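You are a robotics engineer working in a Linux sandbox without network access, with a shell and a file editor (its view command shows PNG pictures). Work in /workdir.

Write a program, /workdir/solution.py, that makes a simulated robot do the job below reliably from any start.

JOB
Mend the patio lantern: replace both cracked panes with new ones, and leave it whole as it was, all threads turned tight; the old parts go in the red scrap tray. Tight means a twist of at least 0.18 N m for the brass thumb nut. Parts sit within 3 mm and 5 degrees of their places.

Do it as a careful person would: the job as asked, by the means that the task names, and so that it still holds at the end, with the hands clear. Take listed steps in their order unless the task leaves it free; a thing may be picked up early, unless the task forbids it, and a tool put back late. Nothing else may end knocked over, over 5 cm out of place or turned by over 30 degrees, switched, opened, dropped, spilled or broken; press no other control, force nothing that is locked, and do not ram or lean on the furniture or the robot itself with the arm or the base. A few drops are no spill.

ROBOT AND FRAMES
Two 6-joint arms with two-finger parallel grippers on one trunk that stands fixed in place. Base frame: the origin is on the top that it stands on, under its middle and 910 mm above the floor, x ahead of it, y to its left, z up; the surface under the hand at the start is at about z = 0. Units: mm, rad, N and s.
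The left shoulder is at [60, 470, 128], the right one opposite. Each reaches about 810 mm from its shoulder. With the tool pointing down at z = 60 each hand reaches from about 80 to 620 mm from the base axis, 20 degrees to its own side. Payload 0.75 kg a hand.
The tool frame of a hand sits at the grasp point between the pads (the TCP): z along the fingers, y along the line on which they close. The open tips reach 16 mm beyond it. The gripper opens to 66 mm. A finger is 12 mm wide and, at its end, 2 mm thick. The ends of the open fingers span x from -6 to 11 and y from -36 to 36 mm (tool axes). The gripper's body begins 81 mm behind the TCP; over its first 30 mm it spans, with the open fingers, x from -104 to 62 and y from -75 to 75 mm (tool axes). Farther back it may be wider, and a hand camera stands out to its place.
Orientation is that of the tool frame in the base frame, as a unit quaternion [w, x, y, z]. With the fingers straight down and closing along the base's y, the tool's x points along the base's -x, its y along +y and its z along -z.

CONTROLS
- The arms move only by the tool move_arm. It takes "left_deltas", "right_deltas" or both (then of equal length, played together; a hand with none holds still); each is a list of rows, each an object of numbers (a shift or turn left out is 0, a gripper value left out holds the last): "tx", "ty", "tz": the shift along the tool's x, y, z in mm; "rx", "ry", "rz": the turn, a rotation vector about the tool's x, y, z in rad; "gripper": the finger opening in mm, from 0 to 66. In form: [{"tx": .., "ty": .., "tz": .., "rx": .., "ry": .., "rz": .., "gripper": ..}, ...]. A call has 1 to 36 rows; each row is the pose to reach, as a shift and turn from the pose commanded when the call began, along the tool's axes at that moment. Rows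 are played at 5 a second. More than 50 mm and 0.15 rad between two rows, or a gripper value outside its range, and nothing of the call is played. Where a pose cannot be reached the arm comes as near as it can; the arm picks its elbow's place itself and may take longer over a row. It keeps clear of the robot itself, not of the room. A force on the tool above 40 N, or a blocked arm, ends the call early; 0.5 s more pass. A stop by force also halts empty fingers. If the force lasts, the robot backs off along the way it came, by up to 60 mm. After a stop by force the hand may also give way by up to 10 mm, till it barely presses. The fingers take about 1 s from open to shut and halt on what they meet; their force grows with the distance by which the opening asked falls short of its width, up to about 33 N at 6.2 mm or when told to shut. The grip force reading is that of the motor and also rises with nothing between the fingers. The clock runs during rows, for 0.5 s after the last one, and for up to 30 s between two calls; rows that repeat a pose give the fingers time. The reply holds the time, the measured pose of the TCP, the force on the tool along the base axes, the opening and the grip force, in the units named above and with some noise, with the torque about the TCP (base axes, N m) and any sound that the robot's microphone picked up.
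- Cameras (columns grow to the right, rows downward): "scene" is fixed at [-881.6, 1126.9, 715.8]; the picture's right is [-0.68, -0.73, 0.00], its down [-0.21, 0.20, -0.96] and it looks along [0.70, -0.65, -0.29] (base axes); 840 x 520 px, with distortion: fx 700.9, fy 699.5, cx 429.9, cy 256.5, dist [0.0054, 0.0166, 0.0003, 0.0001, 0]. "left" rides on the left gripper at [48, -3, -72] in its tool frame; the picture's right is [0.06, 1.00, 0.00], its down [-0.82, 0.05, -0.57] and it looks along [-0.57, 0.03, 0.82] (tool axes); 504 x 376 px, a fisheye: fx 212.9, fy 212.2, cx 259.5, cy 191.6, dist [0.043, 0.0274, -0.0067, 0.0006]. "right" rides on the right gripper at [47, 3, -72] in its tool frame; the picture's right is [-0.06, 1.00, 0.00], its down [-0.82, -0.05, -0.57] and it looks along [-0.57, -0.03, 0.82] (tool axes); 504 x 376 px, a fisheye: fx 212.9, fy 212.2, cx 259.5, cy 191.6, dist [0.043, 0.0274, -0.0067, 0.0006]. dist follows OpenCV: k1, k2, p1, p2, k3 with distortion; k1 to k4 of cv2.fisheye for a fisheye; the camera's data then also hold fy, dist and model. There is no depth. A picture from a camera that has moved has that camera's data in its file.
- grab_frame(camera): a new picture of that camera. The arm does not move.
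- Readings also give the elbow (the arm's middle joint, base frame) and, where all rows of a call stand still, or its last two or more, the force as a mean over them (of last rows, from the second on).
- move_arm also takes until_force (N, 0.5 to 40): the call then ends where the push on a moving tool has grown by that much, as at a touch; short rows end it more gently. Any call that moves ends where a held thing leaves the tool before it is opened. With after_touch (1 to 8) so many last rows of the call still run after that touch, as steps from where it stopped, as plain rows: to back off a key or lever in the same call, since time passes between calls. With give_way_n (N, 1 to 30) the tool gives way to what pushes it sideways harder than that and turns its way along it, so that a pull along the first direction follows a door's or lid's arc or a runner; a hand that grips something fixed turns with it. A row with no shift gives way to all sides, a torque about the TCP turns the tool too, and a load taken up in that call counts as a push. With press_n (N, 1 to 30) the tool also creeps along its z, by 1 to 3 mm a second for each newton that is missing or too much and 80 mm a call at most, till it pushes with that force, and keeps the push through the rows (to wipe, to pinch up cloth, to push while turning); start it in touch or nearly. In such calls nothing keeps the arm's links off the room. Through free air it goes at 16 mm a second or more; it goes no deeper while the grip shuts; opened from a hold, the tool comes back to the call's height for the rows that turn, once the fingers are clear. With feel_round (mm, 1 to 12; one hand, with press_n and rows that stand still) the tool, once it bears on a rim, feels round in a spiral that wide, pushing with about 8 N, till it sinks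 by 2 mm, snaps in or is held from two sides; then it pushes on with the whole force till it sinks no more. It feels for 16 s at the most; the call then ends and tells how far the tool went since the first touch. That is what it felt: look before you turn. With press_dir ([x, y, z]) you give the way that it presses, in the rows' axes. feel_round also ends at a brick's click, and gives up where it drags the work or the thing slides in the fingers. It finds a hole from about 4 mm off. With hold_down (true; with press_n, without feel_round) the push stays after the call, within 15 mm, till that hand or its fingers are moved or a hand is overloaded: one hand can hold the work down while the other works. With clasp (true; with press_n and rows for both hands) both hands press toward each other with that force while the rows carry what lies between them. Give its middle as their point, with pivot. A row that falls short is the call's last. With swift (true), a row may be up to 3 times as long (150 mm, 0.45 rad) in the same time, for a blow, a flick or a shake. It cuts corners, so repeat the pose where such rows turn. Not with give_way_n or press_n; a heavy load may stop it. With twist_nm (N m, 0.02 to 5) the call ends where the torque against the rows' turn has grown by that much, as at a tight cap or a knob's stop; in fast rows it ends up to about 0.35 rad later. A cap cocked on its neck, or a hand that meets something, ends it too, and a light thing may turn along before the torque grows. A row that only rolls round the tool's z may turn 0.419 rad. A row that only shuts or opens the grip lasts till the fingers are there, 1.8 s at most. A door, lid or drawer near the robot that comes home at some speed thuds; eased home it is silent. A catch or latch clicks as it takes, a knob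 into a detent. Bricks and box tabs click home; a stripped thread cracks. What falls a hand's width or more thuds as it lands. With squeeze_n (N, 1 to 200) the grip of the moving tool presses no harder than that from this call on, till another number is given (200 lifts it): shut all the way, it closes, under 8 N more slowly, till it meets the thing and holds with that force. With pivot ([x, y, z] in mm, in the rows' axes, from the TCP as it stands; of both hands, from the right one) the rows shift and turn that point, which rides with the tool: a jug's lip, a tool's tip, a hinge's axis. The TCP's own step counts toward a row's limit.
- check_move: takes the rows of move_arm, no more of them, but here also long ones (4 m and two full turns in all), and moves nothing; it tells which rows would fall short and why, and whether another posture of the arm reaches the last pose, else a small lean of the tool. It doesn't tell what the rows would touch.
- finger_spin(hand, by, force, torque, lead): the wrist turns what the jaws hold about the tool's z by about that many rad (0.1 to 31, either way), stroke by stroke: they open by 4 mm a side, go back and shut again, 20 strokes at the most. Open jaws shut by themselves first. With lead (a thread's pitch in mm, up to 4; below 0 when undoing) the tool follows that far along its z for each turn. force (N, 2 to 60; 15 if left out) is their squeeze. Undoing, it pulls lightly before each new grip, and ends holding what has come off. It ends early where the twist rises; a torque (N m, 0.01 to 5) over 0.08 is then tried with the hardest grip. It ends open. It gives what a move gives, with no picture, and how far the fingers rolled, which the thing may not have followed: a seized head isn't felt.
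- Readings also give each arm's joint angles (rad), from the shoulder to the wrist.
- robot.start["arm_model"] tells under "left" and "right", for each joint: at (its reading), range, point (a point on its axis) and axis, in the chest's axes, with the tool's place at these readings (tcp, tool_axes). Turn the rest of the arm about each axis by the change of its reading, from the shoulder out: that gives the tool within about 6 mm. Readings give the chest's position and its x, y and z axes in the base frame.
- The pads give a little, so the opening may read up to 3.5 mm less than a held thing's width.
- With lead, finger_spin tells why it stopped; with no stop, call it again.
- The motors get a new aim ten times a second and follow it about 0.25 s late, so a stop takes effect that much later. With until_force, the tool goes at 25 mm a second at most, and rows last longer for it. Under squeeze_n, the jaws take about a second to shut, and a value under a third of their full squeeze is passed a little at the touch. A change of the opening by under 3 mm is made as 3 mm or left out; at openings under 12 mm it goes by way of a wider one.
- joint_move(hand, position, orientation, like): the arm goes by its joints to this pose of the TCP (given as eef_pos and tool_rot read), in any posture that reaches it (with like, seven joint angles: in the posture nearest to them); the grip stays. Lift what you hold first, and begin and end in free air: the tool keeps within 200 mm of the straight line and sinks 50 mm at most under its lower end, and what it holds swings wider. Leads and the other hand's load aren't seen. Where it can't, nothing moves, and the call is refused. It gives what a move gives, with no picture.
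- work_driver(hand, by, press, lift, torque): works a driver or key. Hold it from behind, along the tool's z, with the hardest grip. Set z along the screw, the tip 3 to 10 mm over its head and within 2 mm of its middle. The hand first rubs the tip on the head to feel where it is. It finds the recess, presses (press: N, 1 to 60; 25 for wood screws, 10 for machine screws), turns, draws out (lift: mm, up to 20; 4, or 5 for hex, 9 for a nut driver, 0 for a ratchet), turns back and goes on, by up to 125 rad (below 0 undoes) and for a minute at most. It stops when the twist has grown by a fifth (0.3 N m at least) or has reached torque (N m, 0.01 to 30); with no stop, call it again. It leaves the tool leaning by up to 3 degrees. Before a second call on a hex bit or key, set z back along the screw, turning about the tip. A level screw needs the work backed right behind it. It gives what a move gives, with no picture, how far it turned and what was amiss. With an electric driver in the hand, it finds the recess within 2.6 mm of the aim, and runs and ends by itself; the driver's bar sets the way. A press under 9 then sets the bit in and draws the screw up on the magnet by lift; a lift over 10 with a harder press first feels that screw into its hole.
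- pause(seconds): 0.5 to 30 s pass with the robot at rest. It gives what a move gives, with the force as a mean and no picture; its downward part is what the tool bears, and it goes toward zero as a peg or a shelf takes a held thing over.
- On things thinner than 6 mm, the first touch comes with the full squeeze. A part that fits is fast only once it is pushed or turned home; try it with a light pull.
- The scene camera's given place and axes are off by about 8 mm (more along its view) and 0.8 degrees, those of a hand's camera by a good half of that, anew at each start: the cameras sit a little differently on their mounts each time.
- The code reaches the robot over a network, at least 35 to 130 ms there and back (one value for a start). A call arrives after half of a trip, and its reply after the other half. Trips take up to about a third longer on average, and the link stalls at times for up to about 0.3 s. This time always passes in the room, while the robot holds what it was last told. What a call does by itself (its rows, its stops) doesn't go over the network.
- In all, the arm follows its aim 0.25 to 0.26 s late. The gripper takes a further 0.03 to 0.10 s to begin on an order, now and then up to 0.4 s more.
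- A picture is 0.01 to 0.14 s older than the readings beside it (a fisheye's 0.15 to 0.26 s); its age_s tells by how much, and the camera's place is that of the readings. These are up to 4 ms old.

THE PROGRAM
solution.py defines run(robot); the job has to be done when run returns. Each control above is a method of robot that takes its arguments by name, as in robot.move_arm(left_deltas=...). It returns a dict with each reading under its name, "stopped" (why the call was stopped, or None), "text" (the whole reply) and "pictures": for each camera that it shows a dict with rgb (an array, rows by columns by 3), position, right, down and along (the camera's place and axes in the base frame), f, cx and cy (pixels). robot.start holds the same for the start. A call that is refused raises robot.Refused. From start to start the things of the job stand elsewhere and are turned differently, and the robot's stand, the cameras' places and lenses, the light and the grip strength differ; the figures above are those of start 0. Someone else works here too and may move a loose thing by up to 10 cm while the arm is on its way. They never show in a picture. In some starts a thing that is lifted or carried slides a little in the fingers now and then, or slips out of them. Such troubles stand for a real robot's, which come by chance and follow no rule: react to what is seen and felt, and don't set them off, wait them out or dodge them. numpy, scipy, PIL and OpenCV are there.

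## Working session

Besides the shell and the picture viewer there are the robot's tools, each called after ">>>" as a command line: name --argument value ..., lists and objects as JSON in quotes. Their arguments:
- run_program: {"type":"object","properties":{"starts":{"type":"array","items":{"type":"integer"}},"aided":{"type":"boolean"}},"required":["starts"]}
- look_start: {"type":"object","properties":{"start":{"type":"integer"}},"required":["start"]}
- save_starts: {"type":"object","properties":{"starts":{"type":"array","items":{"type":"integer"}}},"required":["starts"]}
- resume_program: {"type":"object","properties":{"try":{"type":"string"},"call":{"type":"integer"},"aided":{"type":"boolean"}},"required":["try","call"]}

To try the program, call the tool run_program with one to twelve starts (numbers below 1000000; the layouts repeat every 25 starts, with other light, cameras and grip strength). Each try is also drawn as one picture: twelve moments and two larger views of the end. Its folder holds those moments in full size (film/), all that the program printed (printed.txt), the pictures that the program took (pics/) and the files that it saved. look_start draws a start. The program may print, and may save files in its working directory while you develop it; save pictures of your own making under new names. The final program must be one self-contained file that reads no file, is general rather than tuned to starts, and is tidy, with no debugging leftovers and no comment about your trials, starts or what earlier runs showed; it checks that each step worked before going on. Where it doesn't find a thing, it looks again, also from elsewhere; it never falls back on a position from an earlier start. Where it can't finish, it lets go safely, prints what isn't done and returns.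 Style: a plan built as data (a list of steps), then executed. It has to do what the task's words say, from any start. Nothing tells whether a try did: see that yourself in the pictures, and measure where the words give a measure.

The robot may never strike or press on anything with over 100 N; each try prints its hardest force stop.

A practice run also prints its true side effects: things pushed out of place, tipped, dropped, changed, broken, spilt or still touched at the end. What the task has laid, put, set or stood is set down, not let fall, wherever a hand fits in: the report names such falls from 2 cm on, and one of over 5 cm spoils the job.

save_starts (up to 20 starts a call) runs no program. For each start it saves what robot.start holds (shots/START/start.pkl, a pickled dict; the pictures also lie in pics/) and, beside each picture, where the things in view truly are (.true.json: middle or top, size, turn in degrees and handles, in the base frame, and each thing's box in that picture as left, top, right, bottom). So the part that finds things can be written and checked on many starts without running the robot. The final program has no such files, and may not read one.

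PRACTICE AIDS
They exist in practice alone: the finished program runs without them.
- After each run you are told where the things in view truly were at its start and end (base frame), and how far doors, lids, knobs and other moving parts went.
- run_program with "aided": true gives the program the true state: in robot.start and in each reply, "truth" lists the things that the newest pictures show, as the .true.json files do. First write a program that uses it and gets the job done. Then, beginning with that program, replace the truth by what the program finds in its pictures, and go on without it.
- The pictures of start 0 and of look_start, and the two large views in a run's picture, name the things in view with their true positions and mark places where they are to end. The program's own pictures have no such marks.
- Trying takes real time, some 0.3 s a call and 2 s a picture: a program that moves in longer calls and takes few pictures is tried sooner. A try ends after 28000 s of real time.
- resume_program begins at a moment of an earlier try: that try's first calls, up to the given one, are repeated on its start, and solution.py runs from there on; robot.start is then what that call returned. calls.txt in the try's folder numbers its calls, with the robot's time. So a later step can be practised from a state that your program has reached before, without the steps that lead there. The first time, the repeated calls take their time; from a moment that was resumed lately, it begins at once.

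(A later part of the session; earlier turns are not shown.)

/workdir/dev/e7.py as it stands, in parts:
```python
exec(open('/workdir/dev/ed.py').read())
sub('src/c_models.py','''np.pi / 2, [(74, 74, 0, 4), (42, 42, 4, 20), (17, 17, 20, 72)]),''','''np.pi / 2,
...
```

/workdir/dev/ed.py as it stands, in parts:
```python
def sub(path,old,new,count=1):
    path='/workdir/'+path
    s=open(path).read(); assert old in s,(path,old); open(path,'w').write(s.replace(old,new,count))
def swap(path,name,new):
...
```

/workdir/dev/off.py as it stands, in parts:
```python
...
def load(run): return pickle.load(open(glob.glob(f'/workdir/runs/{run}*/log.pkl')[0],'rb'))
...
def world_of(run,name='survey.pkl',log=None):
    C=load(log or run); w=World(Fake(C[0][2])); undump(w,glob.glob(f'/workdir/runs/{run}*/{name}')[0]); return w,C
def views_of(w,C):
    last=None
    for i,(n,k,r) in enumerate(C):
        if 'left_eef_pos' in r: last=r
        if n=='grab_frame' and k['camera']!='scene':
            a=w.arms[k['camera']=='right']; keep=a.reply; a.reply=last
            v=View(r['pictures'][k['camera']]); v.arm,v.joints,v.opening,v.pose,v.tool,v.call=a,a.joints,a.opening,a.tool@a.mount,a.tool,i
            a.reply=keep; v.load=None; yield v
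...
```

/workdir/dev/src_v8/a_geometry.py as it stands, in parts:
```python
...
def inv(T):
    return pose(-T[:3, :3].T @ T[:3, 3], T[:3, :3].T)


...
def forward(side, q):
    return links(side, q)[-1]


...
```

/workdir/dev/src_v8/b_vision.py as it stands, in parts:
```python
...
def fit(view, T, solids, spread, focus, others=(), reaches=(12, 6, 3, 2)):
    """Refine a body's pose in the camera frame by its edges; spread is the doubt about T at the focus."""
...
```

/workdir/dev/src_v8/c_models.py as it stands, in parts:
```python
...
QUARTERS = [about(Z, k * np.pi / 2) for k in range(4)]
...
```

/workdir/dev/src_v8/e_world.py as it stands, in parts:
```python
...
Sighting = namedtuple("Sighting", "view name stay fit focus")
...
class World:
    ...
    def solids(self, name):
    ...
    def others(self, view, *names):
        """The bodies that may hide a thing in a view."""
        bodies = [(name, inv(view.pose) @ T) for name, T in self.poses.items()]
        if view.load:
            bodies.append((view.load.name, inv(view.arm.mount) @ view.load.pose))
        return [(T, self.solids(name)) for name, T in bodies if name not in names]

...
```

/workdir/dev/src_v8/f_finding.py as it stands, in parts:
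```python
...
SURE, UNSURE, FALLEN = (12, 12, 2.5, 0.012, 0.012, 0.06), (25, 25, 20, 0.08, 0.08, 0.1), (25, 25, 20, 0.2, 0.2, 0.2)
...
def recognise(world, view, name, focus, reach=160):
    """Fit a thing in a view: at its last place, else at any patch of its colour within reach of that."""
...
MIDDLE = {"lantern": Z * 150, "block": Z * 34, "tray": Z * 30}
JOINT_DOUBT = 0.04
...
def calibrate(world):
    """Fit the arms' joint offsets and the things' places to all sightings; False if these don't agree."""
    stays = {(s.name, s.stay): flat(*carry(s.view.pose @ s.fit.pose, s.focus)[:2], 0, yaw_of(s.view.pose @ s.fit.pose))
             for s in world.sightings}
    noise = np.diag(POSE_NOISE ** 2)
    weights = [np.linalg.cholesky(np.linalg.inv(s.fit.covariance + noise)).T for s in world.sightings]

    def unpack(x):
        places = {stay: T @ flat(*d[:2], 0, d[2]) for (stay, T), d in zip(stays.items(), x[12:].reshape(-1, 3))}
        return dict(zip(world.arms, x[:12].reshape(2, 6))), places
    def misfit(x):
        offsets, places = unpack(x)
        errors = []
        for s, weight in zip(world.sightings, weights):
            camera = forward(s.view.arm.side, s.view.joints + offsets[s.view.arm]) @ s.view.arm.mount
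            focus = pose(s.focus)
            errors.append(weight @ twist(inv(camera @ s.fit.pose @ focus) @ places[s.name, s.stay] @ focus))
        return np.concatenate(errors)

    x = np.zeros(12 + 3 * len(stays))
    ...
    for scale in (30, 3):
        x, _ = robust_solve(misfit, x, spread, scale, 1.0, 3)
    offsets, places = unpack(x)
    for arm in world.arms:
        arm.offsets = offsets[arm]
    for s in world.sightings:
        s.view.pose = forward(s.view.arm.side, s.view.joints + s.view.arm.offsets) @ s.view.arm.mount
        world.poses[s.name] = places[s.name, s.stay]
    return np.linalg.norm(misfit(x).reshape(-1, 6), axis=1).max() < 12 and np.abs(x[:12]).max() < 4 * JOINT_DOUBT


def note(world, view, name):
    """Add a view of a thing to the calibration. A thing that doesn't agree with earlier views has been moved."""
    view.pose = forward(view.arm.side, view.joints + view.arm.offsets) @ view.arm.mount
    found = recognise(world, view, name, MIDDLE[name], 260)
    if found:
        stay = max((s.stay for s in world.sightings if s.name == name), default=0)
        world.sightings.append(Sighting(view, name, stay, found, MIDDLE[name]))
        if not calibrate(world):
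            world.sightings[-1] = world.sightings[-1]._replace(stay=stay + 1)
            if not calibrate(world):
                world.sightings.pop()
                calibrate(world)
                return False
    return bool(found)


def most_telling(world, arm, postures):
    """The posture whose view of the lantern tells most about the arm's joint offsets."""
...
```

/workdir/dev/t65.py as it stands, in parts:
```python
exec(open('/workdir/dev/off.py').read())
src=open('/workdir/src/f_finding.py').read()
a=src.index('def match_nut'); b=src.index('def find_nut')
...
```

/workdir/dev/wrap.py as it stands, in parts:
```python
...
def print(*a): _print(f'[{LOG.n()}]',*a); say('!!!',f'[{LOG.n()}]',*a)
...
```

>>> run_program --starts '[75,76,77,78,79,80,81,82,83,84,85,86]' --aided true

```text
start 75: the program ran to its end; ended at 1608 s after 800 calls; force stops 0; side effects: none; picture: runs/047_start75/film.png
truly, at the start (base frame, mm): patio lantern middle [167.0, 38.0, 85.0], turned -136.0 degrees; lantern pane middle [243.0, 254.0, 65.0], turned -89.0 degrees; lantern pane middle [296.0, 255.0, 65.0], turned -89.0 degrees; lantern pane middle [202.0, 2.0, 85.0], turned -136.0 degrees; lantern pane middle [203.0, 73.0, 85.0], turned -46.0 degrees; lantern frame middle [167.0, 38.0, 148.0], turned -136.0 degrees; lantern roof middle [167.0, 38.0, 189.0], turned -136.0 degrees; brass thumb nut middle [168.0, 112.0, 165.0], turned -136.0 degrees; brass thumb nut middle [166.0, -36.0, 165.0], turned -136.0 degrees; cracked pane middle [132.0, 74.0, 85.0], turned -136.0 degrees; cracked pane middle [131.0, 3.0, 85.0], turned -46.0 degrees; scrap tray top [267.0, -231.0, 4.0], turned -76.0 degrees; pane block middle [269.0, 254.0, 17.0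], turned -89.0 degrees; red scrap tray middle [267.0, -231.0, 15.0], turned -76.0 degrees; leaflet middle [685.0, 174.0, 133.0], turned -82.0 degrees
truly, at the end (base frame, mm): patio lantern middle [171.0, 43.0, 85.0], turned -138.0 degrees; lantern pane middle [138.0, 80.0, 85.0], turned -138.0 degrees; lantern pane middle [134.0, 10.0, 85.0], turned 132.0 degrees; lantern pane middle [205.0, 6.0, 85.0], turned -138.0 degrees; lantern pane middle [208.0, 76.0, 85.0], turned -48.0 degrees; lantern frame middle [172.0, 43.0, 148.0], turned -138.0 degrees; lantern roof middle [172.0, 43.0, 189.0], turned -138.0 degrees; brass thumb nut middle [175.0, 117.0, 165.0], turned -85.0 degrees; brass thumb nut middle [167.0, -31.0, 165.0], turned 10.0 degrees; cracked pane middle [277.0, -253.0, 6.0], turned 26.0 degrees; cracked pane middle [282.0, -261.0, 9.0], turned -155.0 degrees; scrap tray top [267.0, -231.0, 4.0], turned -76.0 degrees; pane block middle [269.0, 254.0, 17.0], turned -88.0 degrees; red scrap tray middle [267.0, -231.0, 15.0], turned -76.0 degrees

start 76: the program ran to its end; ended at 1590 s after 846 calls; force stops 0; side effects: none; picture: runs/047_start76/film.png
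truly, at the start (base frame, mm): patio lantern middle [159.0, -4.0, 85.0], turned 84.0 degrees; lantern pane middle [227.0, -209.0, 65.0], turned 88.0 degrees; lantern pane middle [174.0, -207.0, 65.0], turned 88.0 degrees; lantern pane middle [110.0, 1.0, 85.0], turned 84.0 degrees; lantern pane middle [154.0, -53.0, 85.0], turned 174.0 degrees; lantern frame middle [159.0, -4.0, 148.0], turned 84.0 degrees; lantern roof middle [159.0, -4.0, 189.0], turned 84.0 degrees; brass thumb nut middle [206.0, -61.0, 165.0], turned 84.0 degrees; brass thumb nut middle [112.0, 54.0, 165.0], turned 84.0 degrees; cracked pane middle [209.0, -9.0, 85.0], turned 84.0 degrees; cracked pane middle [164.0, 46.0, 85.0], turned 174.0 degrees; scrap tray top [235.0, 238.0, 4.0], turned 100.0 degrees; pane block middle [201.0, -208.0, 17.0], turned 88.0 degrees; red scrap tray middle [235.0, 238.0, 15.0], turned 100.0 degrees
truly, at the end (base frame, mm): patio lantern middle [164.0, -18.0, 85.0], turned 91.0 degrees; lantern pane middle [164.0, 32.0, 85.0], turned 1.0 degrees; lantern pane middle [214.0, -16.0, 85.0], turned 91.0 degrees; lantern pane middle [114.0, -18.0, 85.0], turned 91.0 degrees; lantern pane middle [165.0, -68.0, 85.0], turned -179.0 degrees; lantern frame middle [165.0, -18.0, 148.0], turned 91.0 degrees; lantern roof middle [165.0, -17.0, 189.0], turned 90.0 degrees; brass thumb nut middle [218.0, -69.0, 165.0], turned 67.0 degrees; brass thumb nut middle [111.0, 34.0, 165.0], turned 0.0 degrees; cracked pane middle [237.0, 263.0, 6.0], turned -1.0 degrees; cracked pane middle [248.0, 215.0, 9.0], turned 155.0 degrees; scrap tray top [235.0, 238.0, 4.0], turned 100.0 degrees; red scrap tray middle [235.0, 238.0, 15.0], turned 100.0 degrees; pane block middle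 [264.0, -212.0, 17.0], turned 63.0 degrees

start 77: the program ran to its end; ended at 1716 s after 918 calls; force stops 0; side effects: none; picture: runs/047_start77/film.png
truly, at the start (base frame, mm): patio lantern middle [219.0, -54.0, 85.0], turned -19.0 degrees; lantern pane middle [298.0, -253.0, 65.0], turned 87.0 degrees; lantern pane middle [245.0, -250.0, 65.0], turned 87.0 degrees; lantern pane middle [235.0, -6.0, 85.0], turned -19.0 degrees; lantern pane middle [172.0, -38.0, 85.0], turned 71.0 degrees; lantern frame middle [219.0, -54.0, 148.0], turned -19.0 degrees; lantern roof middle [219.0, -54.0, 189.0], turned -19.0 degrees; brass thumb nut middle [153.0, -86.0, 165.0], turned -19.0 degrees; brass thumb nut middle [286.0, -21.0, 165.0], turned -19.0 degrees; cracked pane middle [203.0, -101.0, 85.0], turned -19.0 degrees; cracked pane middle [267.0, -70.0, 85.0], turned 71.0 degrees; scrap tray top [257.0, 259.0, 4.0], turned 79.0 degrees; pane block middle [272.0, -252.0, 17.0], turned 87.0 degrees; red scrap tray middle [257.0, 259.0, 15.0], turned 79.0 degrees
truly, at the end (base frame, mm): patio lantern middle [236.0, -51.0, 85.0], turned -23.0 degrees; lantern pane middle [282.0, -70.0, 85.0], turned -113.0 degrees; lantern pane middle [216.0, -97.0, 85.0], turned -23.0 degrees; lantern pane middle [255.0, -5.0, 85.0], turned -23.0 degrees; lantern pane middle [190.0, -32.0, 85.0], turned 68.0 degrees; lantern frame middle [236.0, -52.0, 148.0], turned -23.0 degrees; lantern roof middle [236.0, -52.0, 189.0], turned -23.0 degrees; brass thumb nut middle [167.0, -80.0, 165.0], turned -26.0 degrees; brass thumb nut middle [305.0, -23.0, 165.0], turned 101.0 degrees; cracked pane middle [267.0, 282.0, 6.0], turned -22.0 degrees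; cracked pane middle [262.0, 235.0, 9.0], turned 134.0 degrees; scrap tray top [257.0, 259.0, 4.0], turned 79.0 degrees; pane block middle [272.0, -252.0, 17.0], turned 86.0 degrees; red scrap tray middle [257.0, 259.0, 15.0], turned 79.0 degrees

start 78: the program ran to its end; ended at 1613 s after 838 calls; force stops 0; side effects: none; picture: runs/047_start78/film.png
truly, at the start (base frame, mm): patio lantern middle [299.0, 124.0, 85.0], turned 56.0 degrees; lantern pane middle [204.0, -126.0, 65.0], turned 63.0 degrees; lantern pane middle [157.0, -102.0, 65.0], turned 63.0 degrees; lantern pane middle [257.0, 153.0, 85.0], turned 56.0 degrees; lantern pane middle [270.0, 83.0, 85.0], turned 146.0 degrees; lantern frame middle [299.0, 124.0, 148.0], turned 56.0 degrees; lantern roof middle [299.0, 124.0, 189.0], turned 56.0 degrees; brass thumb nut middle [312.0, 51.0, 165.0], turned 56.0 degrees; brass thumb nut middle [285.0, 197.0, 165.0], turned 56.0 degrees; cracked pane middle [340.0, 96.0, 85.0], turned 56.0 degrees; cracked pane middle [327.0, 166.0, 85.0], turned 146.0 degrees; scrap tray top [258.0, 392.0, 4.0], turned 54.0 degrees; red scrap tray middle [258.0, 392.0, 15.0], turned 54.0 degrees
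truly, at the end (base frame, mm): patio lantern middle [295.0, 124.0, 85.0], turned 54.0 degrees; lantern pane middle [325.0, 165.0, 85.0], turned 144.0 degrees; lantern pane middle [336.0, 94.0, 85.0], turned -126.0 degrees; lantern pane middle [255.0, 153.0, 85.0], turned 54.0 degrees; lantern pane middle [266.0, 83.0, 85.0], turned 144.0 degrees; lantern frame middle [295.0, 124.0, 148.0], turned 54.0 degrees; lantern roof middle [295.0, 123.0, 189.0], turned 54.0 degrees; brass thumb nut middle [308.0, 51.0, 165.0], turned 152.0 degrees; brass thumb nut middle [283.0, 197.0, 165.0], turned 42.0 degrees; cracked pane middle [277.0, 416.0, 6.0], turned -31.0 degrees; cracked pane middle [284.0, 425.0, 9.0], turned 152.0 degrees; scrap tray top [258.0, 392.0, 4.0], turned 54.0 degrees; red scrap tray middle [258.0, 392.0, 15.0], turned 54.0 degrees
[113] take off the first nut: the first nut has slipped out of the fingers

start 79: the program ran to its end; ended at 1689 s after 858 calls; force stops 0; side effects: none; picture: runs/047_start79/film.png
truly, at the start (base frame, mm): patio lantern middle [358.0, -36.0, 85.0], turned 115.0 degrees; lantern pane middle [239.0, -245.0, 65.0], turned 90.0 degrees; lantern pane middle [186.0, -244.0, 65.0], turned 90.0 degrees; lantern pane middle [313.0, -58.0, 85.0], turned 115.0 degrees; lantern pane middle [379.0, -82.0, 85.0], turned -155.0 degrees; lantern frame middle [358.0, -36.0, 148.0], turned 115.0 degrees; lantern roof middle [358.0, -36.0, 189.0], turned 115.0 degrees; brass thumb nut middle [428.0, -62.0, 165.0], turned 115.0 degrees; brass thumb nut middle [288.0, -11.0, 165.0], turned 115.0 degrees; cracked pane middle [403.0, -15.0, 85.0], turned 115.0 degrees; cracked pane middle [337.0, 9.0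, 85.0], turned -155.0 degrees; scrap tray top [177.0, 232.0, 4.0], turned 92.0 degrees; pane block middle [213.0, -245.0, 17.0], turned 90.0 degrees; red scrap tray middle [177.0, 232.0, 15.0], turned 92.0 degrees
truly, at the end (base frame, mm): patio lantern middle [364.0, -49.0, 85.0], turned 109.0 degrees; lantern pane middle [347.0, -2.0, 85.0], turned 19.0 degrees; lantern pane middle [410.0, -32.0, 85.0], turned 109.0 degrees; lantern pane middle [316.0, -66.0, 85.0], turned 109.0 degrees; lantern pane middle [381.0, -96.0, 85.0], turned -161.0 degrees; lantern frame middle [363.0, -49.0, 148.0], turned 109.0 degrees; lantern roof middle [363.0, -49.0, 189.0], turned 109.0 degrees; brass thumb nut middle [430.0, -82.0, 165.0], turned -63.0 degrees; brass thumb nut middle [297.0, -17.0, 165.0], turned 147.0 degrees; cracked pane middle [180.0, 268.0, 6.0], turned 6.0 degrees; cracked pane middle [185.0, 205.0, 8.0], turned 148.0 degrees; scrap tray top [177.0, 232.0, 4.0], turned 92.0 degrees; pane block middle [261.0, -280.0, 17.0], turned 127.0 degrees; red scrap tray middle [177.0, 232.0, 15.0], turned 92.0 degrees

start 80: the program ran to its end; ended at 1734 s after 922 calls; force stops 0; side effects: none; picture: runs/047_start80/film.png
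truly, at the start (base frame, mm): patio lantern middle [286.0, 76.0, 85.0], turned 23.0 degrees; lantern pane middle [306.0, -201.0, 65.0], turned 74.0 degrees; lantern pane middle [255.0, -186.0, 65.0], turned 74.0 degrees; lantern pane middle [266.0, 121.0, 85.0], turned 23.0 degrees; lantern pane middle [240.0, 56.0, 85.0], turned 113.0 degrees; lantern frame middle [286.0, 76.0, 148.0], turned 23.0 degrees; lantern roof middle [286.0, 76.0, 189.0], turned 23.0 degrees; brass thumb nut middle [258.0, 7.0, 165.0], turned 23.0 degrees; brass thumb nut middle [313.0, 144.0, 165.0], turned 23.0 degrees; cracked pane middle [306.0, 30.0, 85.0], turned 23.0 degrees; cracked pane middle [332.0, 95.0, 85.0], turned 113.0 degrees; scrap tray top [316.0, 352.0, 4.0], turned 101.0 degrees; red scrap tray middle [316.0, 352.0, 15.0], turned 101.0 degrees; pane block middle [280.0, -193.0, 17.0], turned 74.0 degrees
truly, at the end (base frame, mm): patio lantern middle [280.0, 71.0, 85.0], turned 19.0 degrees; lantern pane middle [327.0, 88.0, 85.0], turned -71.0 degrees; lantern pane middle [296.0, 24.0, 85.0], turned -161.0 degrees; lantern pane middle [263.0, 118.0, 85.0], turned 19.0 degrees; lantern pane middle [233.0, 55.0, 85.0], turned 109.0 degrees; lantern frame middle [279.0, 71.0, 148.0], turned 19.0 degrees; lantern roof middle [279.0, 72.0, 189.0], turned 19.0 degrees; brass thumb nut middle [247.0, 4.0, 165.0], turned 98.0 degrees; brass thumb nut middle [312.0, 138.0, 165.0], turned 175.0 degrees; cracked pane middle [329.0, 317.0, 6.0], turned -24.0 degrees; cracked pane middle [312.0, 372.0, 9.0], turned 164.0 degrees; scrap tray top [317.0, 353.0, 4.0], turned 101.0 degrees; red scrap tray middle [317.0, 353.0, 15.0], turned 101.0 degrees; pane block middle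 [281.0, -194.0, 17.0], turned 74.0 degrees

start 81: the program ran to its end; ended at 1623 s after 862 calls; force stops 0; side effects: none; picture: runs/047_start81/film.png
truly, at the start (base frame, mm): patio lantern middle [159.0, -72.0, 85.0], turned -4.0 degrees; lantern pane middle [233.0, -310.0, 65.0], turned 92.0 degrees; lantern pane middle [180.0, -313.0, 65.0], turned 92.0 degrees; lantern pane middle [162.0, -22.0, 85.0], turned -4.0 degrees; lantern pane middle [109.0, -68.0, 85.0], turned 86.0 degrees; lantern frame middle [159.0, -72.0, 148.0], turned -4.0 degrees; lantern roof middle [159.0, -72.0, 189.0], turned -4.0 degrees; brass thumb nut middle [103.0, -120.0, 165.0], turned -4.0 degrees; brass thumb nut middle [215.0, -23.0, 165.0], turned -4.0 degrees; cracked pane middle [155.0, -122.0, 85.0], turned -4.0 degrees; cracked pane middle [209.0, -75.0, 85.0], turned 86.0 degrees; scrap tray top [206.0, 174.0, 4.0], turned 117.0 degrees; pane block middle [207.0, -312.0, 17.0], turned 92.0 degrees; red scrap tray middle [206.0, 174.0, 15.0], turned 117.0 degrees
truly, at the end (base frame, mm): patio lantern middle [168.0, -67.0, 85.0], turned 0.0 degrees; lantern pane middle [218.0, -66.0, 85.0], turned -90.0 degrees; lantern pane middle [169.0, -116.0, 85.0], turned 0.0 degrees; lantern pane middle [168.0, -17.0, 85.0], turned 0.0 degrees; lantern pane middle [118.0, -67.0, 85.0], turned 90.0 degrees; lantern frame middle [169.0, -66.0, 148.0], turned 0.0 degrees; lantern roof middle [169.0, -66.0, 189.0], turned 0.0 degrees; brass thumb nut middle [220.0, -14.0, 165.0], turned -126.0 degrees; cracked pane middle [190.0, 194.0, 6.0], turned -142.0 degrees; cracked pane middle [191.0, 196.0, 9.0], turned 53.0 degrees; scrap tray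 top [206.0, 175.0, 4.0], turned 117.0 degrees; pane block middle [209.0, -311.0, 17.0], turned 92.0 degrees

start 82: the program ran to its end; ended at 1585 s after 833 calls; force stops 0; side effects: none; picture: runs/047_start82/film.png
truly, at the start (base frame, mm): patio lantern middle [76.0, 163.0, 85.0], turned -59.0 degrees; lantern pane middle [231.0, 350.0, 65.0], turned -71.0 degrees; lantern pane middle [282.0, 367.0, 65.0], turned -71.0 degrees; lantern pane middle [118.0, 189.0, 85.0], turned -59.0 degrees; lantern pane middle [49.0, 206.0, 85.0], turned 31.0 degrees; lantern frame middle [76.0, 163.0, 148.0], turned -59.0 degrees; lantern roof middle [76.0, 163.0, 189.0], turned -59.0 degrees; brass thumb nut middle [3.0, 180.0, 165.0], turned -59.0 degrees; brass thumb nut middle [148.0, 146.0, 165.0], turned -59.0 degrees; cracked pane middle [33.0, 137.0, 85.0], turned -59.0 degrees; cracked pane middle [102.0, 120.0, 85.0], turned 31.0 degrees; scrap tray top [223.0, -149.0, 4.0], turned -90.0 degrees; pane block middle [257.0, 359.0, 17.0], turned -71.0 degrees
truly, at the end (base frame, mm): patio lantern middle [91.0, 174.0, 85.0], turned -64.0 degrees; lantern pane middle [46.0, 153.0, 85.0], turned -64.0 degrees; lantern pane middle [113.0, 129.0, 85.0], turned -154.0 degrees; lantern pane middle [136.0, 195.0, 85.0], turned -64.0 degrees; lantern pane middle [70.0, 219.0, 85.0], turned 26.0 degrees; lantern frame middle [90.0, 174.0, 148.0], turned -64.0 degrees; lantern roof middle [91.0, 175.0, 189.0], turned -64.0 degrees; brass thumb nut middle [21.0, 198.0, 165.0], turned -132.0 degrees; brass thumb nut middle [161.0, 149.0, 165.0], turned -106.0 degrees; cracked pane middle [228.0, -174.0, 6.0], turned -21.0 degrees; cracked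 pane middle [221.0, -187.0, 9.0], turned 148.0 degrees; scrap tray top [223.0, -148.0, 4.0], turned -90.0 degrees; pane block middle [255.0, 359.0, 17.0], turned -71.0 degrees

start 83: the program ran to its end; ended at 1532 s after 449 calls; force stops 0; side effects: none; picture: runs/047_start83/film.png
truly, at the start (base frame, mm): patio lantern middle [202.0, -149.0, 85.0], turned -152.0 degrees; lantern pane middle [221.0, 62.0, 65.0], turned -96.0 degrees; lantern pane middle [274.0, 56.0, 65.0], turned -96.0 degrees; lantern pane middle [225.0, -193.0, 85.0], turned -152.0 degrees; lantern pane middle [246.0, -126.0, 85.0], turned -62.0 degrees; lantern frame middle [202.0, -149.0, 148.0], turned -152.0 degrees; lantern roof middle [202.0, -149.0, 189.0], turned -152.0 degrees; brass thumb nut middle [224.0, -78.0, 165.0], turned -152.0 degrees; brass thumb nut middle [180.0, -220.0, 165.0], turned -152.0 degrees; cracked pane middle [178.0, -105.0, 85.0], turned -152.0 degrees; cracked pane middle [158.0, -173.0, 85.0], turned -62.0 degrees; scrap tray top [289.0, -431.0, 4.0], turned -85.0 degrees; red scrap tray middle [289.0, -431.0, 15.0], turned -85.0 degrees
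truly, at the end (base frame, mm): patio lantern middle [202.0, -149.0, 85.0], turned -152.0 degrees; lantern pane middle [221.0, 62.0, 65.0], turned -96.0 degrees; lantern pane middle [274.0, 56.0, 65.0], turned -96.0 degrees; lantern pane middle [225.0, -193.0, 85.0], turned -152.0 degrees; lantern pane middle [246.0, -126.0, 85.0], turned -62.0 degrees; lantern frame middle [202.0, -149.0, 148.0], turned -152.0 degrees; lantern roof middle [202.0, -149.0, 189.0], turned -152.0 degrees; brass thumb nut middle [224.0, -78.0, 165.0], turned -152.0 degrees; brass thumb nut middle [180.0, -220.0, 165.0], turned -152.0 degrees; cracked pane middle [178.0, -105.0, 85.0], turned -152.0 degrees; cracked pane middle [158.0, -173.0, 85.0], turned -62.0 degrees; scrap tray top [289.0, -431.0, 4.0], turned -85.0 degrees; red scrap tray middle [289.0, -431.0, 15.0], turned -85.0 degrees
[89] survey the table: the lantern has not been seen well enough
[158] survey the table: the lantern has not been seen well enough
[225] survey the table: the lantern has not been seen well enough
[310] survey the table: the lantern has not been seen well enough
[380] survey the table: the lantern has not been seen well enough
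[449] survey the table: the lantern has not been seen well enough
[449] GAVE UP at 0

start 84: the program ran to its end; ended at 1616 s after 839 calls; force stops 0; side effects: none; picture: runs/047_start84/film.png
truly, at the start (base frame, mm): patio lantern middle [259.0, -8.0, 85.0], turned 1.0 degrees; lantern pane middle [208.0, -216.0, 65.0], turned 87.0 degrees; lantern pane middle [155.0, -214.0, 65.0], turned 87.0 degrees; lantern pane middle [258.0, 42.0, 85.0], turned 1.0 degrees; lantern pane middle [209.0, -9.0, 85.0], turned 91.0 degrees; lantern frame middle [259.0, -8.0, 148.0], turned 1.0 degrees; lantern roof middle [259.0, -8.0, 189.0], turned 1.0 degrees; brass thumb nut middle [208.0, -62.0, 165.0], turned 1.0 degrees; brass thumb nut middle [310.0, 45.0, 165.0], turned 1.0 degrees; cracked pane middle [260.0, -58.0, 85.0], turned 1.0 degrees; cracked pane middle [309.0, -7.0, 85.0], turned 91.0 degrees; scrap tray top [268.0, 256.0, 4.0], turned 119.0 degrees; pane block middle [181.0, -215.0, 17.0], turned 87.0 degrees; red scrap tray middle [268.0, 256.0, 15.0], turned 119.0 degrees
truly, at the end (base frame, mm): patio lantern middle [261.0, -23.0, 85.0], turned 1.0 degrees; lantern pane middle [311.0, -23.0, 85.0], turned 91.0 degrees; lantern pane middle [261.0, -73.0, 85.0], turned 1.0 degrees; lantern pane middle [261.0, 27.0, 85.0], turned 1.0 degrees; lantern pane middle [211.0, -24.0, 85.0], turned 91.0 degrees; lantern frame middle [261.0, -22.0, 148.0], turned 1.0 degrees; lantern roof middle [261.0, -22.0, 189.0], turned 1.0 degrees; brass thumb nut middle [209.0, -76.0, 165.0], turned -68.0 degrees; brass thumb nut middle [313.0, 30.0, 165.0], turned 96.0 degrees; cracked pane middle [259.0, 286.0, 6.0], turned 22.0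 degrees; cracked pane middle [260.0, 281.0, 9.0], turned 3.0 degrees; scrap tray top [268.0, 256.0, 4.0], turned 119.0 degrees; red scrap tray middle [268.0, 256.0, 15.0], turned 119.0 degrees; pane block middle [257.0, -221.0, 17.0], turned 54.0 degrees

start 85: the program ran to its end; ended at 1706 s after 917 calls; force stops 0; side effects: none; picture: runs/047_start85/film.png
truly, at the start (base frame, mm): patio lantern middle [173.0, 4.0, 85.0], turned 102.0 degrees; lantern pane middle [240.0, -213.0, 65.0], turned 110.0 degrees; lantern pane middle [190.0, -231.0, 65.0], turned 110.0 degrees; lantern pane middle [124.0, -7.0, 85.0], turned 102.0 degrees; lantern pane middle [183.0, -45.0, 85.0], turned -168.0 degrees; lantern frame middle [173.0, 4.0, 148.0], turned 102.0 degrees; lantern roof middle [173.0, 4.0, 189.0], turned 102.0 degrees; brass thumb nut middle [235.0, -37.0, 165.0], turned 102.0 degrees; brass thumb nut middle [110.0, 44.0, 165.0], turned 102.0 degrees; cracked pane middle [222.0, 14.0, 85.0], turned 102.0 degrees; cracked pane middle [162.0, 53.0, 85.0], turned -168.0 degrees; scrap tray top [241.0, 268.0, 4.0], turned 61.0 degrees; pane block middle [215.0, -222.0, 17.0], turned 110.0 degrees; red scrap tray middle [241.0, 268.0, 15.0], turned 61.0 degrees
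truly, at the end (base frame, mm): patio lantern middle [172.0, 8.0, 85.0], turned 110.0 degrees; lantern pane middle [155.0, 55.0, 85.0], turned 20.0 degrees; lantern pane middle [218.0, 26.0, 85.0], turned 110.0 degrees; lantern pane middle [124.0, -9.0, 85.0], turned 110.0 degrees; lantern pane middle [189.0, -39.0, 85.0], turned -160.0 degrees; lantern frame middle [172.0, 8.0, 148.0], turned 110.0 degrees; lantern roof middle [172.0, 8.0, 189.0], turned 110.0 degrees; brass thumb nut middle [239.0, -24.0, 165.0], turned 147.0 degrees; brass thumb nut middle [104.0, 40.0, 165.0], turned -48.0 degrees; cracked pane middle [227.0, 243.0, 6.0], turned -49.0 degrees; cracked pane middle [220.0, 234.0, 9.0], turned 132.0 degrees; scrap tray top [241.0, 268.0, 4.0], turned 61.0 degrees; red scrap tray middle [241.0, 268.0, 15.0], turned 61.0 degrees; pane block middle [217.0, -221.0, 17.0], turned 110.0 degrees
[607] put back the first nut: the first nut has slipped out of the fingers
[865] walk the lantern home: the right arm was stopped on its way

start 86: the program ran to its end; ended at 1458 s after 781 calls; force stops 0; side effects: none; picture: runs/047_start86/film.png
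truly, at the start (base frame, mm): patio lantern middle [106.0, 166.0, 85.0], turned -124.0 degrees; lantern pane middle [221.0, 377.0, 65.0], turned -99.0 degrees; lantern pane middle [273.0, 369.0, 65.0], turned -99.0 degrees; lantern pane middle [148.0, 138.0, 85.0], turned -124.0 degrees; lantern pane middle [134.0, 208.0, 85.0], turned -34.0 degrees; lantern frame middle [106.0, 166.0, 148.0], turned -124.0 degrees; lantern roof middle [106.0, 166.0, 189.0], turned -124.0 degrees; brass thumb nut middle [92.0, 239.0, 165.0], turned -124.0 degrees; brass thumb nut middle [121.0, 93.0, 165.0], turned -124.0 degrees; cracked pane middle [65.0, 194.0, 85.0], turned -124.0 degrees; cracked pane middle [79.0, 125.0, 85.0], turned -34.0 degrees; scrap tray top [254.0, -111.0, 4.0], turned -101.0 degrees; pane block middle [247.0, 373.0, 17.0], turned -99.0 degrees
truly, at the end (base frame, mm): patio lantern middle [109.0, 177.0, 85.0], turned -128.0 degrees; lantern pane middle [69.0, 207.0, 85.0], turned -128.0 degrees; lantern pane middle [78.0, 137.0, 85.0], turned 142.0 degrees; lantern pane middle [148.0, 146.0, 85.0], turned -128.0 degrees; lantern pane middle [140.0, 216.0, 85.0], turned -38.0 degrees; lantern frame middle [109.0, 177.0, 148.0], turned -128.0 degrees; lantern roof middle [108.0, 177.0, 189.0], turned -128.0 degrees; brass thumb nut middle [99.0, 250.0, 165.0], turned 0.0 degrees; brass thumb nut middle [118.0, 103.0, 165.0], turned 179.0 degrees; cracked pane middle [262.0, -122.0, 6.0], turned -30.0 degrees; cracked pane middle [258.0, -140.0, 9.0], turned 138.0 degrees; scrap tray top [254.0, -111.0, 4.0], turned -101.0 degrees; pane block middle [246.0, 373.0, 17.0], turned -99.0 degrees
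```

```bash
cd /workdir && sed -n 1,62p runs/047_start83/out.txt | cut -c1-170; echo; awk '/=== STEP 17/,0' runs/047_start85/out.txt | cut -c1-260
```

```text
=== STEP 0 call 0 t 0: survey the table
[20 t31] fit_mount left [ 2.68 -3.02  2.31  0.11  0.05 -0.04] 
[20 t31] fit_mount right [ 0.12 -1.15  4.61 -0.01 -0.06  0.02] 
[20 t31] recognise left lantern NONE<patio lantern [202.0, -149.0, 85.0] -152.0 0> (1.2s)
[20 t31] recognise left lantern NONE<patio lantern [202.0, -149.0, 85.0] -152.0 0> (1.3s)
[20 t31] recognise left lantern (181.5,-131.5,-12.0 yaw 24.6 tilt 2.2) q 0.99 n 85 <patio lantern [202.0, -149.0, 85.0] -152.0 0> (1.1s)
[20 t31] recognise right lantern (233.1,-152.4,-5.8 yaw 26.2 tilt 4.4) q 0.94 n 154 <patio lantern [202.0, -149.0, 85.0] -152.0 0> (1.6s)
[20 t31] recognise left block NONE<pane block [247.0, 59.0, 17.0] -96.0 0> 
[20 t31] recognise left block (250.5,68.1,-27.7 yaw 171.4 tilt 1.7) q 1.00 n 50 <pane block [247.0, 59.0, 17.0] -96.0 0> 
[20 t31] recognise right block NONE<pane block [247.0, 59.0, 17.0] -96.0 0> 
[20 t31] recognise right block (246.9,70.0,-2.2 yaw 82.3 tilt 1.2) q 0.88 n 49 <pane block [247.0, 59.0, 17.0] -96.0 0> 
[20 t31] recognise left tray NONE<red scrap tray [289.0, -431.0, 15.0] -85.0 0> 
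[20 t31] recognise left tray NONE<red scrap tray [289.0, -431.0, 15.0] -85.0 0> 
[20 t31] recognise left tray NONE<red scrap tray [289.0, -431.0, 15.0] -85.0 0> 
[20 t31] recognise right tray (276.0,-432.9,-7.1 yaw 93.3 tilt 2.3) q 0.90 n 80 <red scrap tray [289.0, -431.0, 15.0] -85.0 0> 
[24 t53] recognise left lantern (210.8,-148.8,8.8 yaw 25.9 tilt 2.4) q 0.94 n 190 <patio lantern [202.0, -149.0, 85.0] -152.0 0> 
[27 t60] recognise left lantern (210.3,-148.5,9.0 yaw 26.0 tilt 2.3) q 0.95 n 189 <patio lantern [202.0, -149.0, 85.0] -152.0 0> 
[30 t67] recognise left lantern (210.8,-148.6,8.8 yaw 26.0 tilt 2.4) q 0.95 n 190 <patio lantern [202.0, -149.0, 85.0] -152.0 0> 
[33 t76] recognise left lantern (211.8,-148.8,7.5 yaw 25.7 tilt 2.2) q 0.99 n 179 <patio lantern [202.0, -149.0, 85.0] -152.0 0> 
[36 t84] recognise left lantern (212.2,-147.8,7.1 yaw 25.8 tilt 1.8) q 1.00 n 203 <patio lantern [202.0, -149.0, 85.0] -152.0 0> 
[39 t91] recognise left lantern (213.8,-144.9,6.5 yaw 26.0 tilt 0.8) q 0.96 n 213 <patio lantern [202.0, -149.0, 85.0] -152.0 0> 
[42 t102] recognise left lantern (211.8,-145.9,7.3 yaw 25.6 tilt 1.6) q 0.92 n 185 <patio lantern [202.0, -149.0, 85.0] -152.0 0> 
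[45 t110] recognise left lantern (211.5,-144.6,6.7 yaw 25.6 tilt 1.0) q 1.00 n 269 <patio lantern [202.0, -149.0, 85.0] -152.0 0> 
[48 t116] recognise left lantern (212.1,-144.1,6.4 yaw 25.7 tilt 0.9) q 1.00 n 272 <patio lantern [202.0, -149.0, 85.0] -152.0 0> 
[51 t123] recognise left lantern (210.5,-147.0,7.4 yaw 25.7 tilt 1.6) q 0.96 n 202 <patio lantern [202.0, -149.0, 85.0] -152.0 0> 
[54 t132] recognise left block (254.3,64.8,4.5 yaw 81.7 tilt 0.3) q 1.00 n 96 <pane block [247.0, 59.0, 17.0] -96.0 0> 
[57 t142] recognise left block (257.6,65.0,3.0 yaw 81.9 tilt 0.9) q 0.99 n 68 <pane block [247.0, 59.0, 17.0] -96.0 0> 
[60 t152] recognise left block (252.8,65.2,4.2 yaw 82.0 tilt 0.9) q 0.95 n 58 <pane block [247.0, 59.0, 17.0] -96.0 0> 
[63 t163] recognise left block (254.6,64.6,4.1 yaw 81.9 tilt 0.3) q 1.00 n 96 <pane block [247.0, 59.0, 17.0] -96.0 0> 
[63 t163] fit_mount left [ 2.53 -2.98  2.17  0.1   0.13 -0.03] (1.2s)
[68 t184] recognise right lantern (184.0,-144.2,2.9 yaw 27.6 tilt 2.0) q 0.93 n 177 <patio lantern [202.0, -149.0, 85.0] -152.0 0> 
[71 t193] recognise right lantern (200.2,-149.3,0.5 yaw 26.2 tilt 0.2) q 0.96 n 216 <patio lantern [202.0, -149.0, 85.0] -152.0 0> 
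[74 t200] recognise right lantern (200.4,-147.3,0.2 yaw 26.4 tilt 0.3) q 0.96 n 228 <patio lantern [202.0, -149.0, 85.0] -152.0 0> 
[77 t207] recognise right lantern (200.1,-148.3,0.2 yaw 26.7 tilt 0.1) q 0.93 n 188 <patio lantern [202.0, -149.0, 85.0] -152.0 0> 
[80 t215] recognise right lantern (199.9,-149.1,0.3 yaw 26.4 tilt 0.1) q 0.95 n 217 <patio lantern [202.0, -149.0, 85.0] -152.0 0> 
[83 t224] recognise right lantern (201.0,-148.0,0.3 yaw 26.6 tilt 0.1) q 0.94 n 204 <patio lantern [202.0, -149.0, 85.0] -152.0 0> 
[86 t232] recognise right block (250.0,60.3,-0.8 yaw 82.4 tilt 0.9) q 0.82 n 94 <pane block [247.0, 59.0, 17.0] -96.0 0> 
[89 t242] recognise right tray (280.1,-431.6,-3.0 yaw 93.3 tilt 0.3) q 0.95 n 148 <red scrap tray [289.0, -431.0, 15.0] -85.0 0> 
[89 t242] fit_mount right [ 0.06 -1.21  4.59 -0.07 -0.03 -0.01] 
!!! [89] survey the table: the lantern has not been seen well enough
[107 t273] fit_mount left [ 2.77 -2.99  2.32  0.14 -0.01 -0.05] 
[107 t273] fit_mount right [ 0.04 -1.25  4.79 -0.06 -0.01  0.02] 
[111 t284] recognise left lantern (208.4,-149.8,6.9 yaw 26.4 tilt 1.8) q 0.96 n 188 <patio lantern [202.0, -149.0, 85.0] -152.0 0> 
[114 t293] recognise left lantern (207.7,-148.9,6.3 yaw 26.3 tilt 1.6) q 0.92 n 185 <patio lantern [202.0, -149.0, 85.0] -152.0 0> 
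[117 t303] recognise left lantern (207.8,-148.7,6.2 yaw 26.3 tilt 1.6) q 0.95 n 187 <patio lantern [202.0, -149.0, 85.0] -152.0 0> 
[120 t315] recognise left lantern (208.6,-148.9,5.1 yaw 26.1 tilt 1.4) q 1.00 n 176 <patio lantern [202.0, -149.0, 85.0] -152.0 0> 
[123 t324] recognise left lantern (208.3,-148.6,4.8 yaw 26.0 tilt 1.0) q 0.99 n 195 <patio lantern [202.0, -149.0, 85.0] -152.0 0> 
[126 t333] recognise left lantern (210.1,-146.5,4.7 yaw 26.4 tilt 0.3) q 0.96 n 214 <patio lantern [202.0, -149.0, 85.0] -152.0 0> 
[129 t345] recognise left lantern (209.2,-147.9,4.9 yaw 26.1 tilt 1.1) q 0.94 n 185 <patio lantern [202.0, -149.0, 85.0] -152.0 0> 
[132 t354] recognise left lantern (208.6,-146.1,4.7 yaw 26.2 tilt 0.4) q 1.00 n 260 <patio lantern [202.0, -149.0, 85.0] -152.0 0> 
[135 t362] recognise left lantern (209.1,-145.9,4.5 yaw 26.3 tilt 0.4) q 1.00 n 279 <patio lantern [202.0, -149.0, 85.0] -152.0 0> 
[138 t371] recognise left lantern (207.9,-148.3,5.4 yaw 26.2 tilt 1.0) q 0.94 n 196 <patio lantern [202.0, -149.0, 85.0] -152.0 0> 
[141 t382] recognise left block (252.9,61.8,3.6 yaw 82.4 tilt 0.4) q 1.00 n 95 <pane block [247.0, 59.0, 17.0] -96.0 0> 
[144 t393] recognise left block (256.0,62.4,2.9 yaw 82.4 tilt 0.2) q 0.97 n 64 <pane block [247.0, 59.0, 17.0] -96.0 0> 
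[147 t405] recognise left block (252.0,62.6,3.3 yaw 82.5 tilt 0.4) q 0.96 n 48 <pane block [247.0, 59.0, 17.0] -96.0 0> 
[150 t416] recognise left block (253.4,61.8,3.3 yaw 82.5 tilt 0.3) q 1.00 n 93 <pane block [247.0, 59.0, 17.0] -96.0 0> 
[150 t416] fit_mount left [ 2.59 -2.99  2.15  0.1   0.1  -0.04] (1.1s)
[155 t439] recognise right block (249.7,60.1,-0.5 yaw 82.6 tilt 1.0) q 0.86 n 89 <pane block [247.0, 59.0, 17.0] -96.0 0> 
[158 t450] recognise right tray (280.4,-432.2,-3.3 yaw 93.3 tilt 0.3) q 0.94 n 147 <red scrap tray [289.0, -431.0, 15.0] -85.0 0> 
[158 t450] fit_mount right [ 0.04 -1.25  4.79 -0.06 -0.01  0.02] 
!!! [158] survey the table: the lantern has not been seen well enough
[176 t482] fit_mount left [ 2.73 -3.    2.26  0.13  0.03 -0.05] 

=== STEP 17 call 822 t 1526: walk the lantern home
[822 t1526] plan_walk [(-1, 1, 36), (-1, 1, 24), (-1, -1, 24)] 
[825 t1535] recognise right lantern (205.5,-62.0,0.9 yaw 19.7 tilt 0.4) q 0.93 n 233 <patio lantern [197.0, -62.0, 85.0] 19.0 0> 
[826 t1539] approach right lantern at (204.4,-61.5,192.9 yaw 109.7 tilt 0.0) err [-0.38 -0.28  0.4  -0.17  0.1  -0.15] q [ 1.22  0.25  1.35  0.02  1.58 -0.63] (1.1s)
[839 t1560] recognise right lantern (207.8,-6.6,1.0 yaw 56.3 tilt 0.5) q 0.93 n 220 <patio lantern [199.0, -7.0, 85.0] 56.0 0> 
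[839 t1560] pivot [-68.  68.   0.] 36 -> (206.2,-6.7,1.0 yaw 56.3 tilt 0.0) (1.6s)
[839 t1560] plan_walk [(-1, 1, 24), (-1, -1, 18)] 
[842 t1564] recognise right lantern (207.9,-5.8,0.9 yaw 56.3 tilt 0.6) q 0.97 n 211 <patio lantern [199.0, -7.0, 85.0] 56.0 0> 
[843 t1568] approach right lantern at (206.1,-6.9,192.9 yaw 131.3 tilt 10.0) err [ 0.02 -0.68  0.04  0.17  0.09 -0.22] q [ 1.19  0.38  1.16  0.17  1.55 -1.04] 
[855 t1589] recognise right lantern (197.2,16.1,1.0 yaw 74.5 tilt 0.3) q 0.94 n 172 <patio lantern [189.0, 15.0, 85.0] 74.0 0> (2.3s)
[855 t1589] pivot [-68.  68.   0.] 24 -> (196.2,15.7,1.0 yaw 74.5 tilt 0.0) (3.7s)
[855 t1589] plan_walk [(-1, -1, 18)] 
[858 t1596] recognise right lantern (197.8,16.3,0.9 yaw 74.4 tilt 0.6) q 0.99 n 212 <patio lantern [189.0, 15.0, 85.0] 74.0 0> 
[860 t1601] approach right lantern at (196.2,15.0,192.9 yaw 119.4 tilt 10.0) err [ 0.25 -0.57 -0.31 -0.06 -0.03 -0.12] q [ 1.23  0.43  1.09  0.15  1.54 -0.79] 
   # 865 move_arm ['stopped in row 5 (right hand): the held thing left the tool; the commanded pose is now the measured one']
!!! [865] walk the lantern home: the right arm was stopped on its way
[869 t1619] plan_walk [(-1, -1, 24), (1, 1, 12)] 
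[872 t1622] recognise right lantern (187.6,6.6,0.9 yaw 83.7 tilt 0.6) q 0.99 n 211 <patio lantern [179.0, 5.0, 85.0] 83.0 0> 
[875 t1626] recognise right lantern (187.3,6.6,1.0 yaw 83.8 tilt 0.6) q 0.98 n 212 <patio lantern [179.0, 5.0, 85.0] 83.0 0> 
[876 t1630] approach right lantern at (185.7,5.5,193.0 yaw 128.8 tilt 10.0) err [ 0.14  0.22 -1.12  0.07 -0.02 -0.35] q [ 1.24  0.39  1.14  0.16  1.55 -0.95] (1.8s)
[888 t1650] recognise right lantern (166.9,-24.0,0.8 yaw 108.6 tilt 0.6) q 0.96 n 203 <patio lantern [159.0, -26.0, 85.0] 108.0 0> 
[888 t1650] pivot [-68. -68.   0.] 24 -> (165.9,-25.8,0.8 yaw 108.6 tilt 0.0) (2.3s)
[888 t1650] plan_walk [(1, 1, 12), (-1, -1, -12)] 
[891 t1654] recognise right lantern (167.0,-24.4,1.2 yaw 108.6 tilt 0.6) q 1.00 n 195 <patio lantern [159.0, -26.0, 85.0] 108.0 0> 
[892 t1658] approach right lantern at (166.1,-26.1,193.2 yaw 138.6 tilt 18.0) err [ 0.3  -0.16  0.6  -0.28  0.28  0.15] q [ 1.2   0.25  1.39  0.31  1.44 -1.19] 
[902 t1675] recognise right lantern (170.4,-4.9,0.9 yaw 121.5 tilt 0.7) q 1.00 n 198 <patio lantern [163.0, -7.0, 85.0] 121.0 0> 
[902 t1675] pivot [68. 68.  0.] 12 -> (169.5,-6.8,0.9 yaw 121.5 tilt 0.0) (1.2s)
[902 t1675] plan_walk [(-1, -1, -12)] 
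[905 t1678] recognise right lantern (170.4,-4.8,0.9 yaw 121.6 tilt 0.8) q 0.98 n 224 <patio lantern [163.0, -7.0, 85.0] 121.0 0> 
[906 t1682] approach right lantern at (169.1,-7.1,192.9 yaw 151.6 tilt 10.0) err [-0.38 -0.33 -0.51  0.25  0.08 -0.16] q [ 1.26  0.38  1.17  0.18  1.59 -1.32] 
[916 t1700] recognise right lantern (180.0,10.4,1.1 yaw 110.0 tilt 0.8) q 0.98 n 212 <patio lantern [172.0, 8.0, 85.0] 110.0 0> 
[916 t1700] pivot [-68. -68.  -0.] -12 -> (178.2,8.4,1.1 yaw 110.0 tilt 0.0) (1.2s)
[916 t1700] plan_walk [] 
=== STEP 18 call 916 t 1700: clear the hands
=== END call 917 t 1706
```

```bash
cd /workdir && cat > /tmp/e5.py <<'EOF'
exec(open('/workdir/dev/ed.py').read())
sub('src/f_finding.py','''    """Fit the arms' joint offsets and the things' places to all sightings; False if these don't agree."""''',
'''    """Fit the arms' joint offsets and the things' places to all sightings; returns the misfit of each.

    Offsets that no arm has count against the newest sighting."""''')
sub('src/f_finding.py','        return np.concatenate(errors)\n','        return np.ravel(errors)\n')
sub('src/f_finding.py','''    return np.linalg.norm(misfit(x).reshape(-1, 6), axis=1).max() < 12 and np.abs(x[:12]).max() < 4 * JOINT_DOUBT
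''','''    misfits = np.linalg.norm(misfit(x).reshape(-1, 6), axis=1)
    misfits[-1:] += np.inf if np.abs(x[:12]).max() > 4 * JOINT_DOUBT else 0
    return misfits
''')
swap('src/f_finding.py','note','''
def note(world, view, name):
    """Add a view of a thing to the calibration. Where views disagree, the thing has been moved or one is wrong."""
    view.pose = forward(view.arm.side, view.joints + view.arm.offsets) @ view.arm.mount
    found, sightings = recognise(world, view, name, MIDDLE[name], 260), world.sightings
    if found is None:
        return False
    stay = max((s.stay for s in sightings if s.name == name), default=0)
    sightings.append(Sighting(view, name, stay, found, MIDDLE[name]))
    while (misfits := calibrate(world)).max(initial=0) > 12:
        worst = sightings[np.argmax(misfits)]
        if (worst.name, worst.stay) == (name, stay) and sightings[-1].fit is found and sightings[-1].stay == stay:
            sightings[-1] = sightings[-1]._replace(stay=stay + 1)
        else:
            del sightings[np.argmax(misfits)]
    return any(s.fit is found for s in sightings)
''')
EOF
python3 /tmp/e5.py; python3 --version
cat > dev/t79.py <<'EOF'
exec(open('/workdir/dev/off.py').read())
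for run in ['047_start%d'%s for s in (75,76,77,78,79,80,81,82,84,85,86)]:
    w,C=world_of(run,'step1.pkl'); w.surveyed=False
    n=pickle.load(open(glob.glob(f'/workdir/runs/{run}*/step1.pkl')[0],'rb'))[2]
    out=[]
    for v in views_of(w,C[:n+1]):
        L=w.poses['block']; q=[]
        for turn in QUARTERS[:2]:
            q.append(fit(v,inv(v.pose)@L@turn,w.solids('block'),UNSURE,MIDDLE['block'],w.others(v,'block')))
        if q[1].count>=40: out.append(f'{v.call}:{q[0].quality:.2f}/{q[1].quality:.2f}(n{q[0].count}/{q[1].count})')
    print(run,' '.join(out))
EOF
python3 dev/t79.py
```

```text
Python 3.13.15
047_start75 24:0.98/0.98(n63/61) 36:1.00/0.97(n62/58) 65:1.00/0.63(n76/51)
047_start76 4:1.00/0.51(n78/40) 39:1.00/0.61(n67/66) 42:1.00/0.63(n92/62)
047_start77 11:1.00/0.69(n75/56) 43:1.00/0.63(n78/52) 47:1.00/1.00(n54/45) 56:1.00/1.00(n54/43)
047_start78 55:1.00/0.99(n105/70) 75:1.00/0.41(n92/41)
047_start79 43:1.00/0.64(n78/53)
047_start80 8:1.00/0.61(n43/42) 11:1.00/0.65(n75/56) 30:1.00/0.92(n32/48) 42:1.00/0.88(n63/43)
047_start81 17:0.99/0.66(n77/57) 36:1.00/0.95(n65/42) 42:0.98/0.89(n42/41) 74:0.94/0.82(n66/56) 77:1.00/0.63(n78/51)
047_start82 14:0.98/0.88(n43/51) 24:1.00/1.00(n60/47) 33:1.00/1.00(n59/41) 42:1.00/0.64(n78/54) 46:1.00/0.86(n53/42) 49:1.00/1.00(n58/53) 52:1.00/0.95(n57/52) 61:1.00/1.00(n58/53)
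047_start84 8:1.00/0.69(n79/59) 65:1.00/0.41(n92/42)
047_start85 11:1.00/0.87(n53/48) 36:0.97/0.82(n64/53) 39:1.00/0.84(n72/58) 42:1.00/0.67(n92/68) 46:1.00/1.00(n44/44) 55:1.00/1.00(n52/52)
047_start86 14:1.00/0.96(n79/55) 36:1.00/1.00(n47/47) 39:1.00/1.00(n48/40) 58:1.00/0.66(n74/73) 61:1.00/0.98(n63/43) 64:1.00/0.64(n78/53)
```

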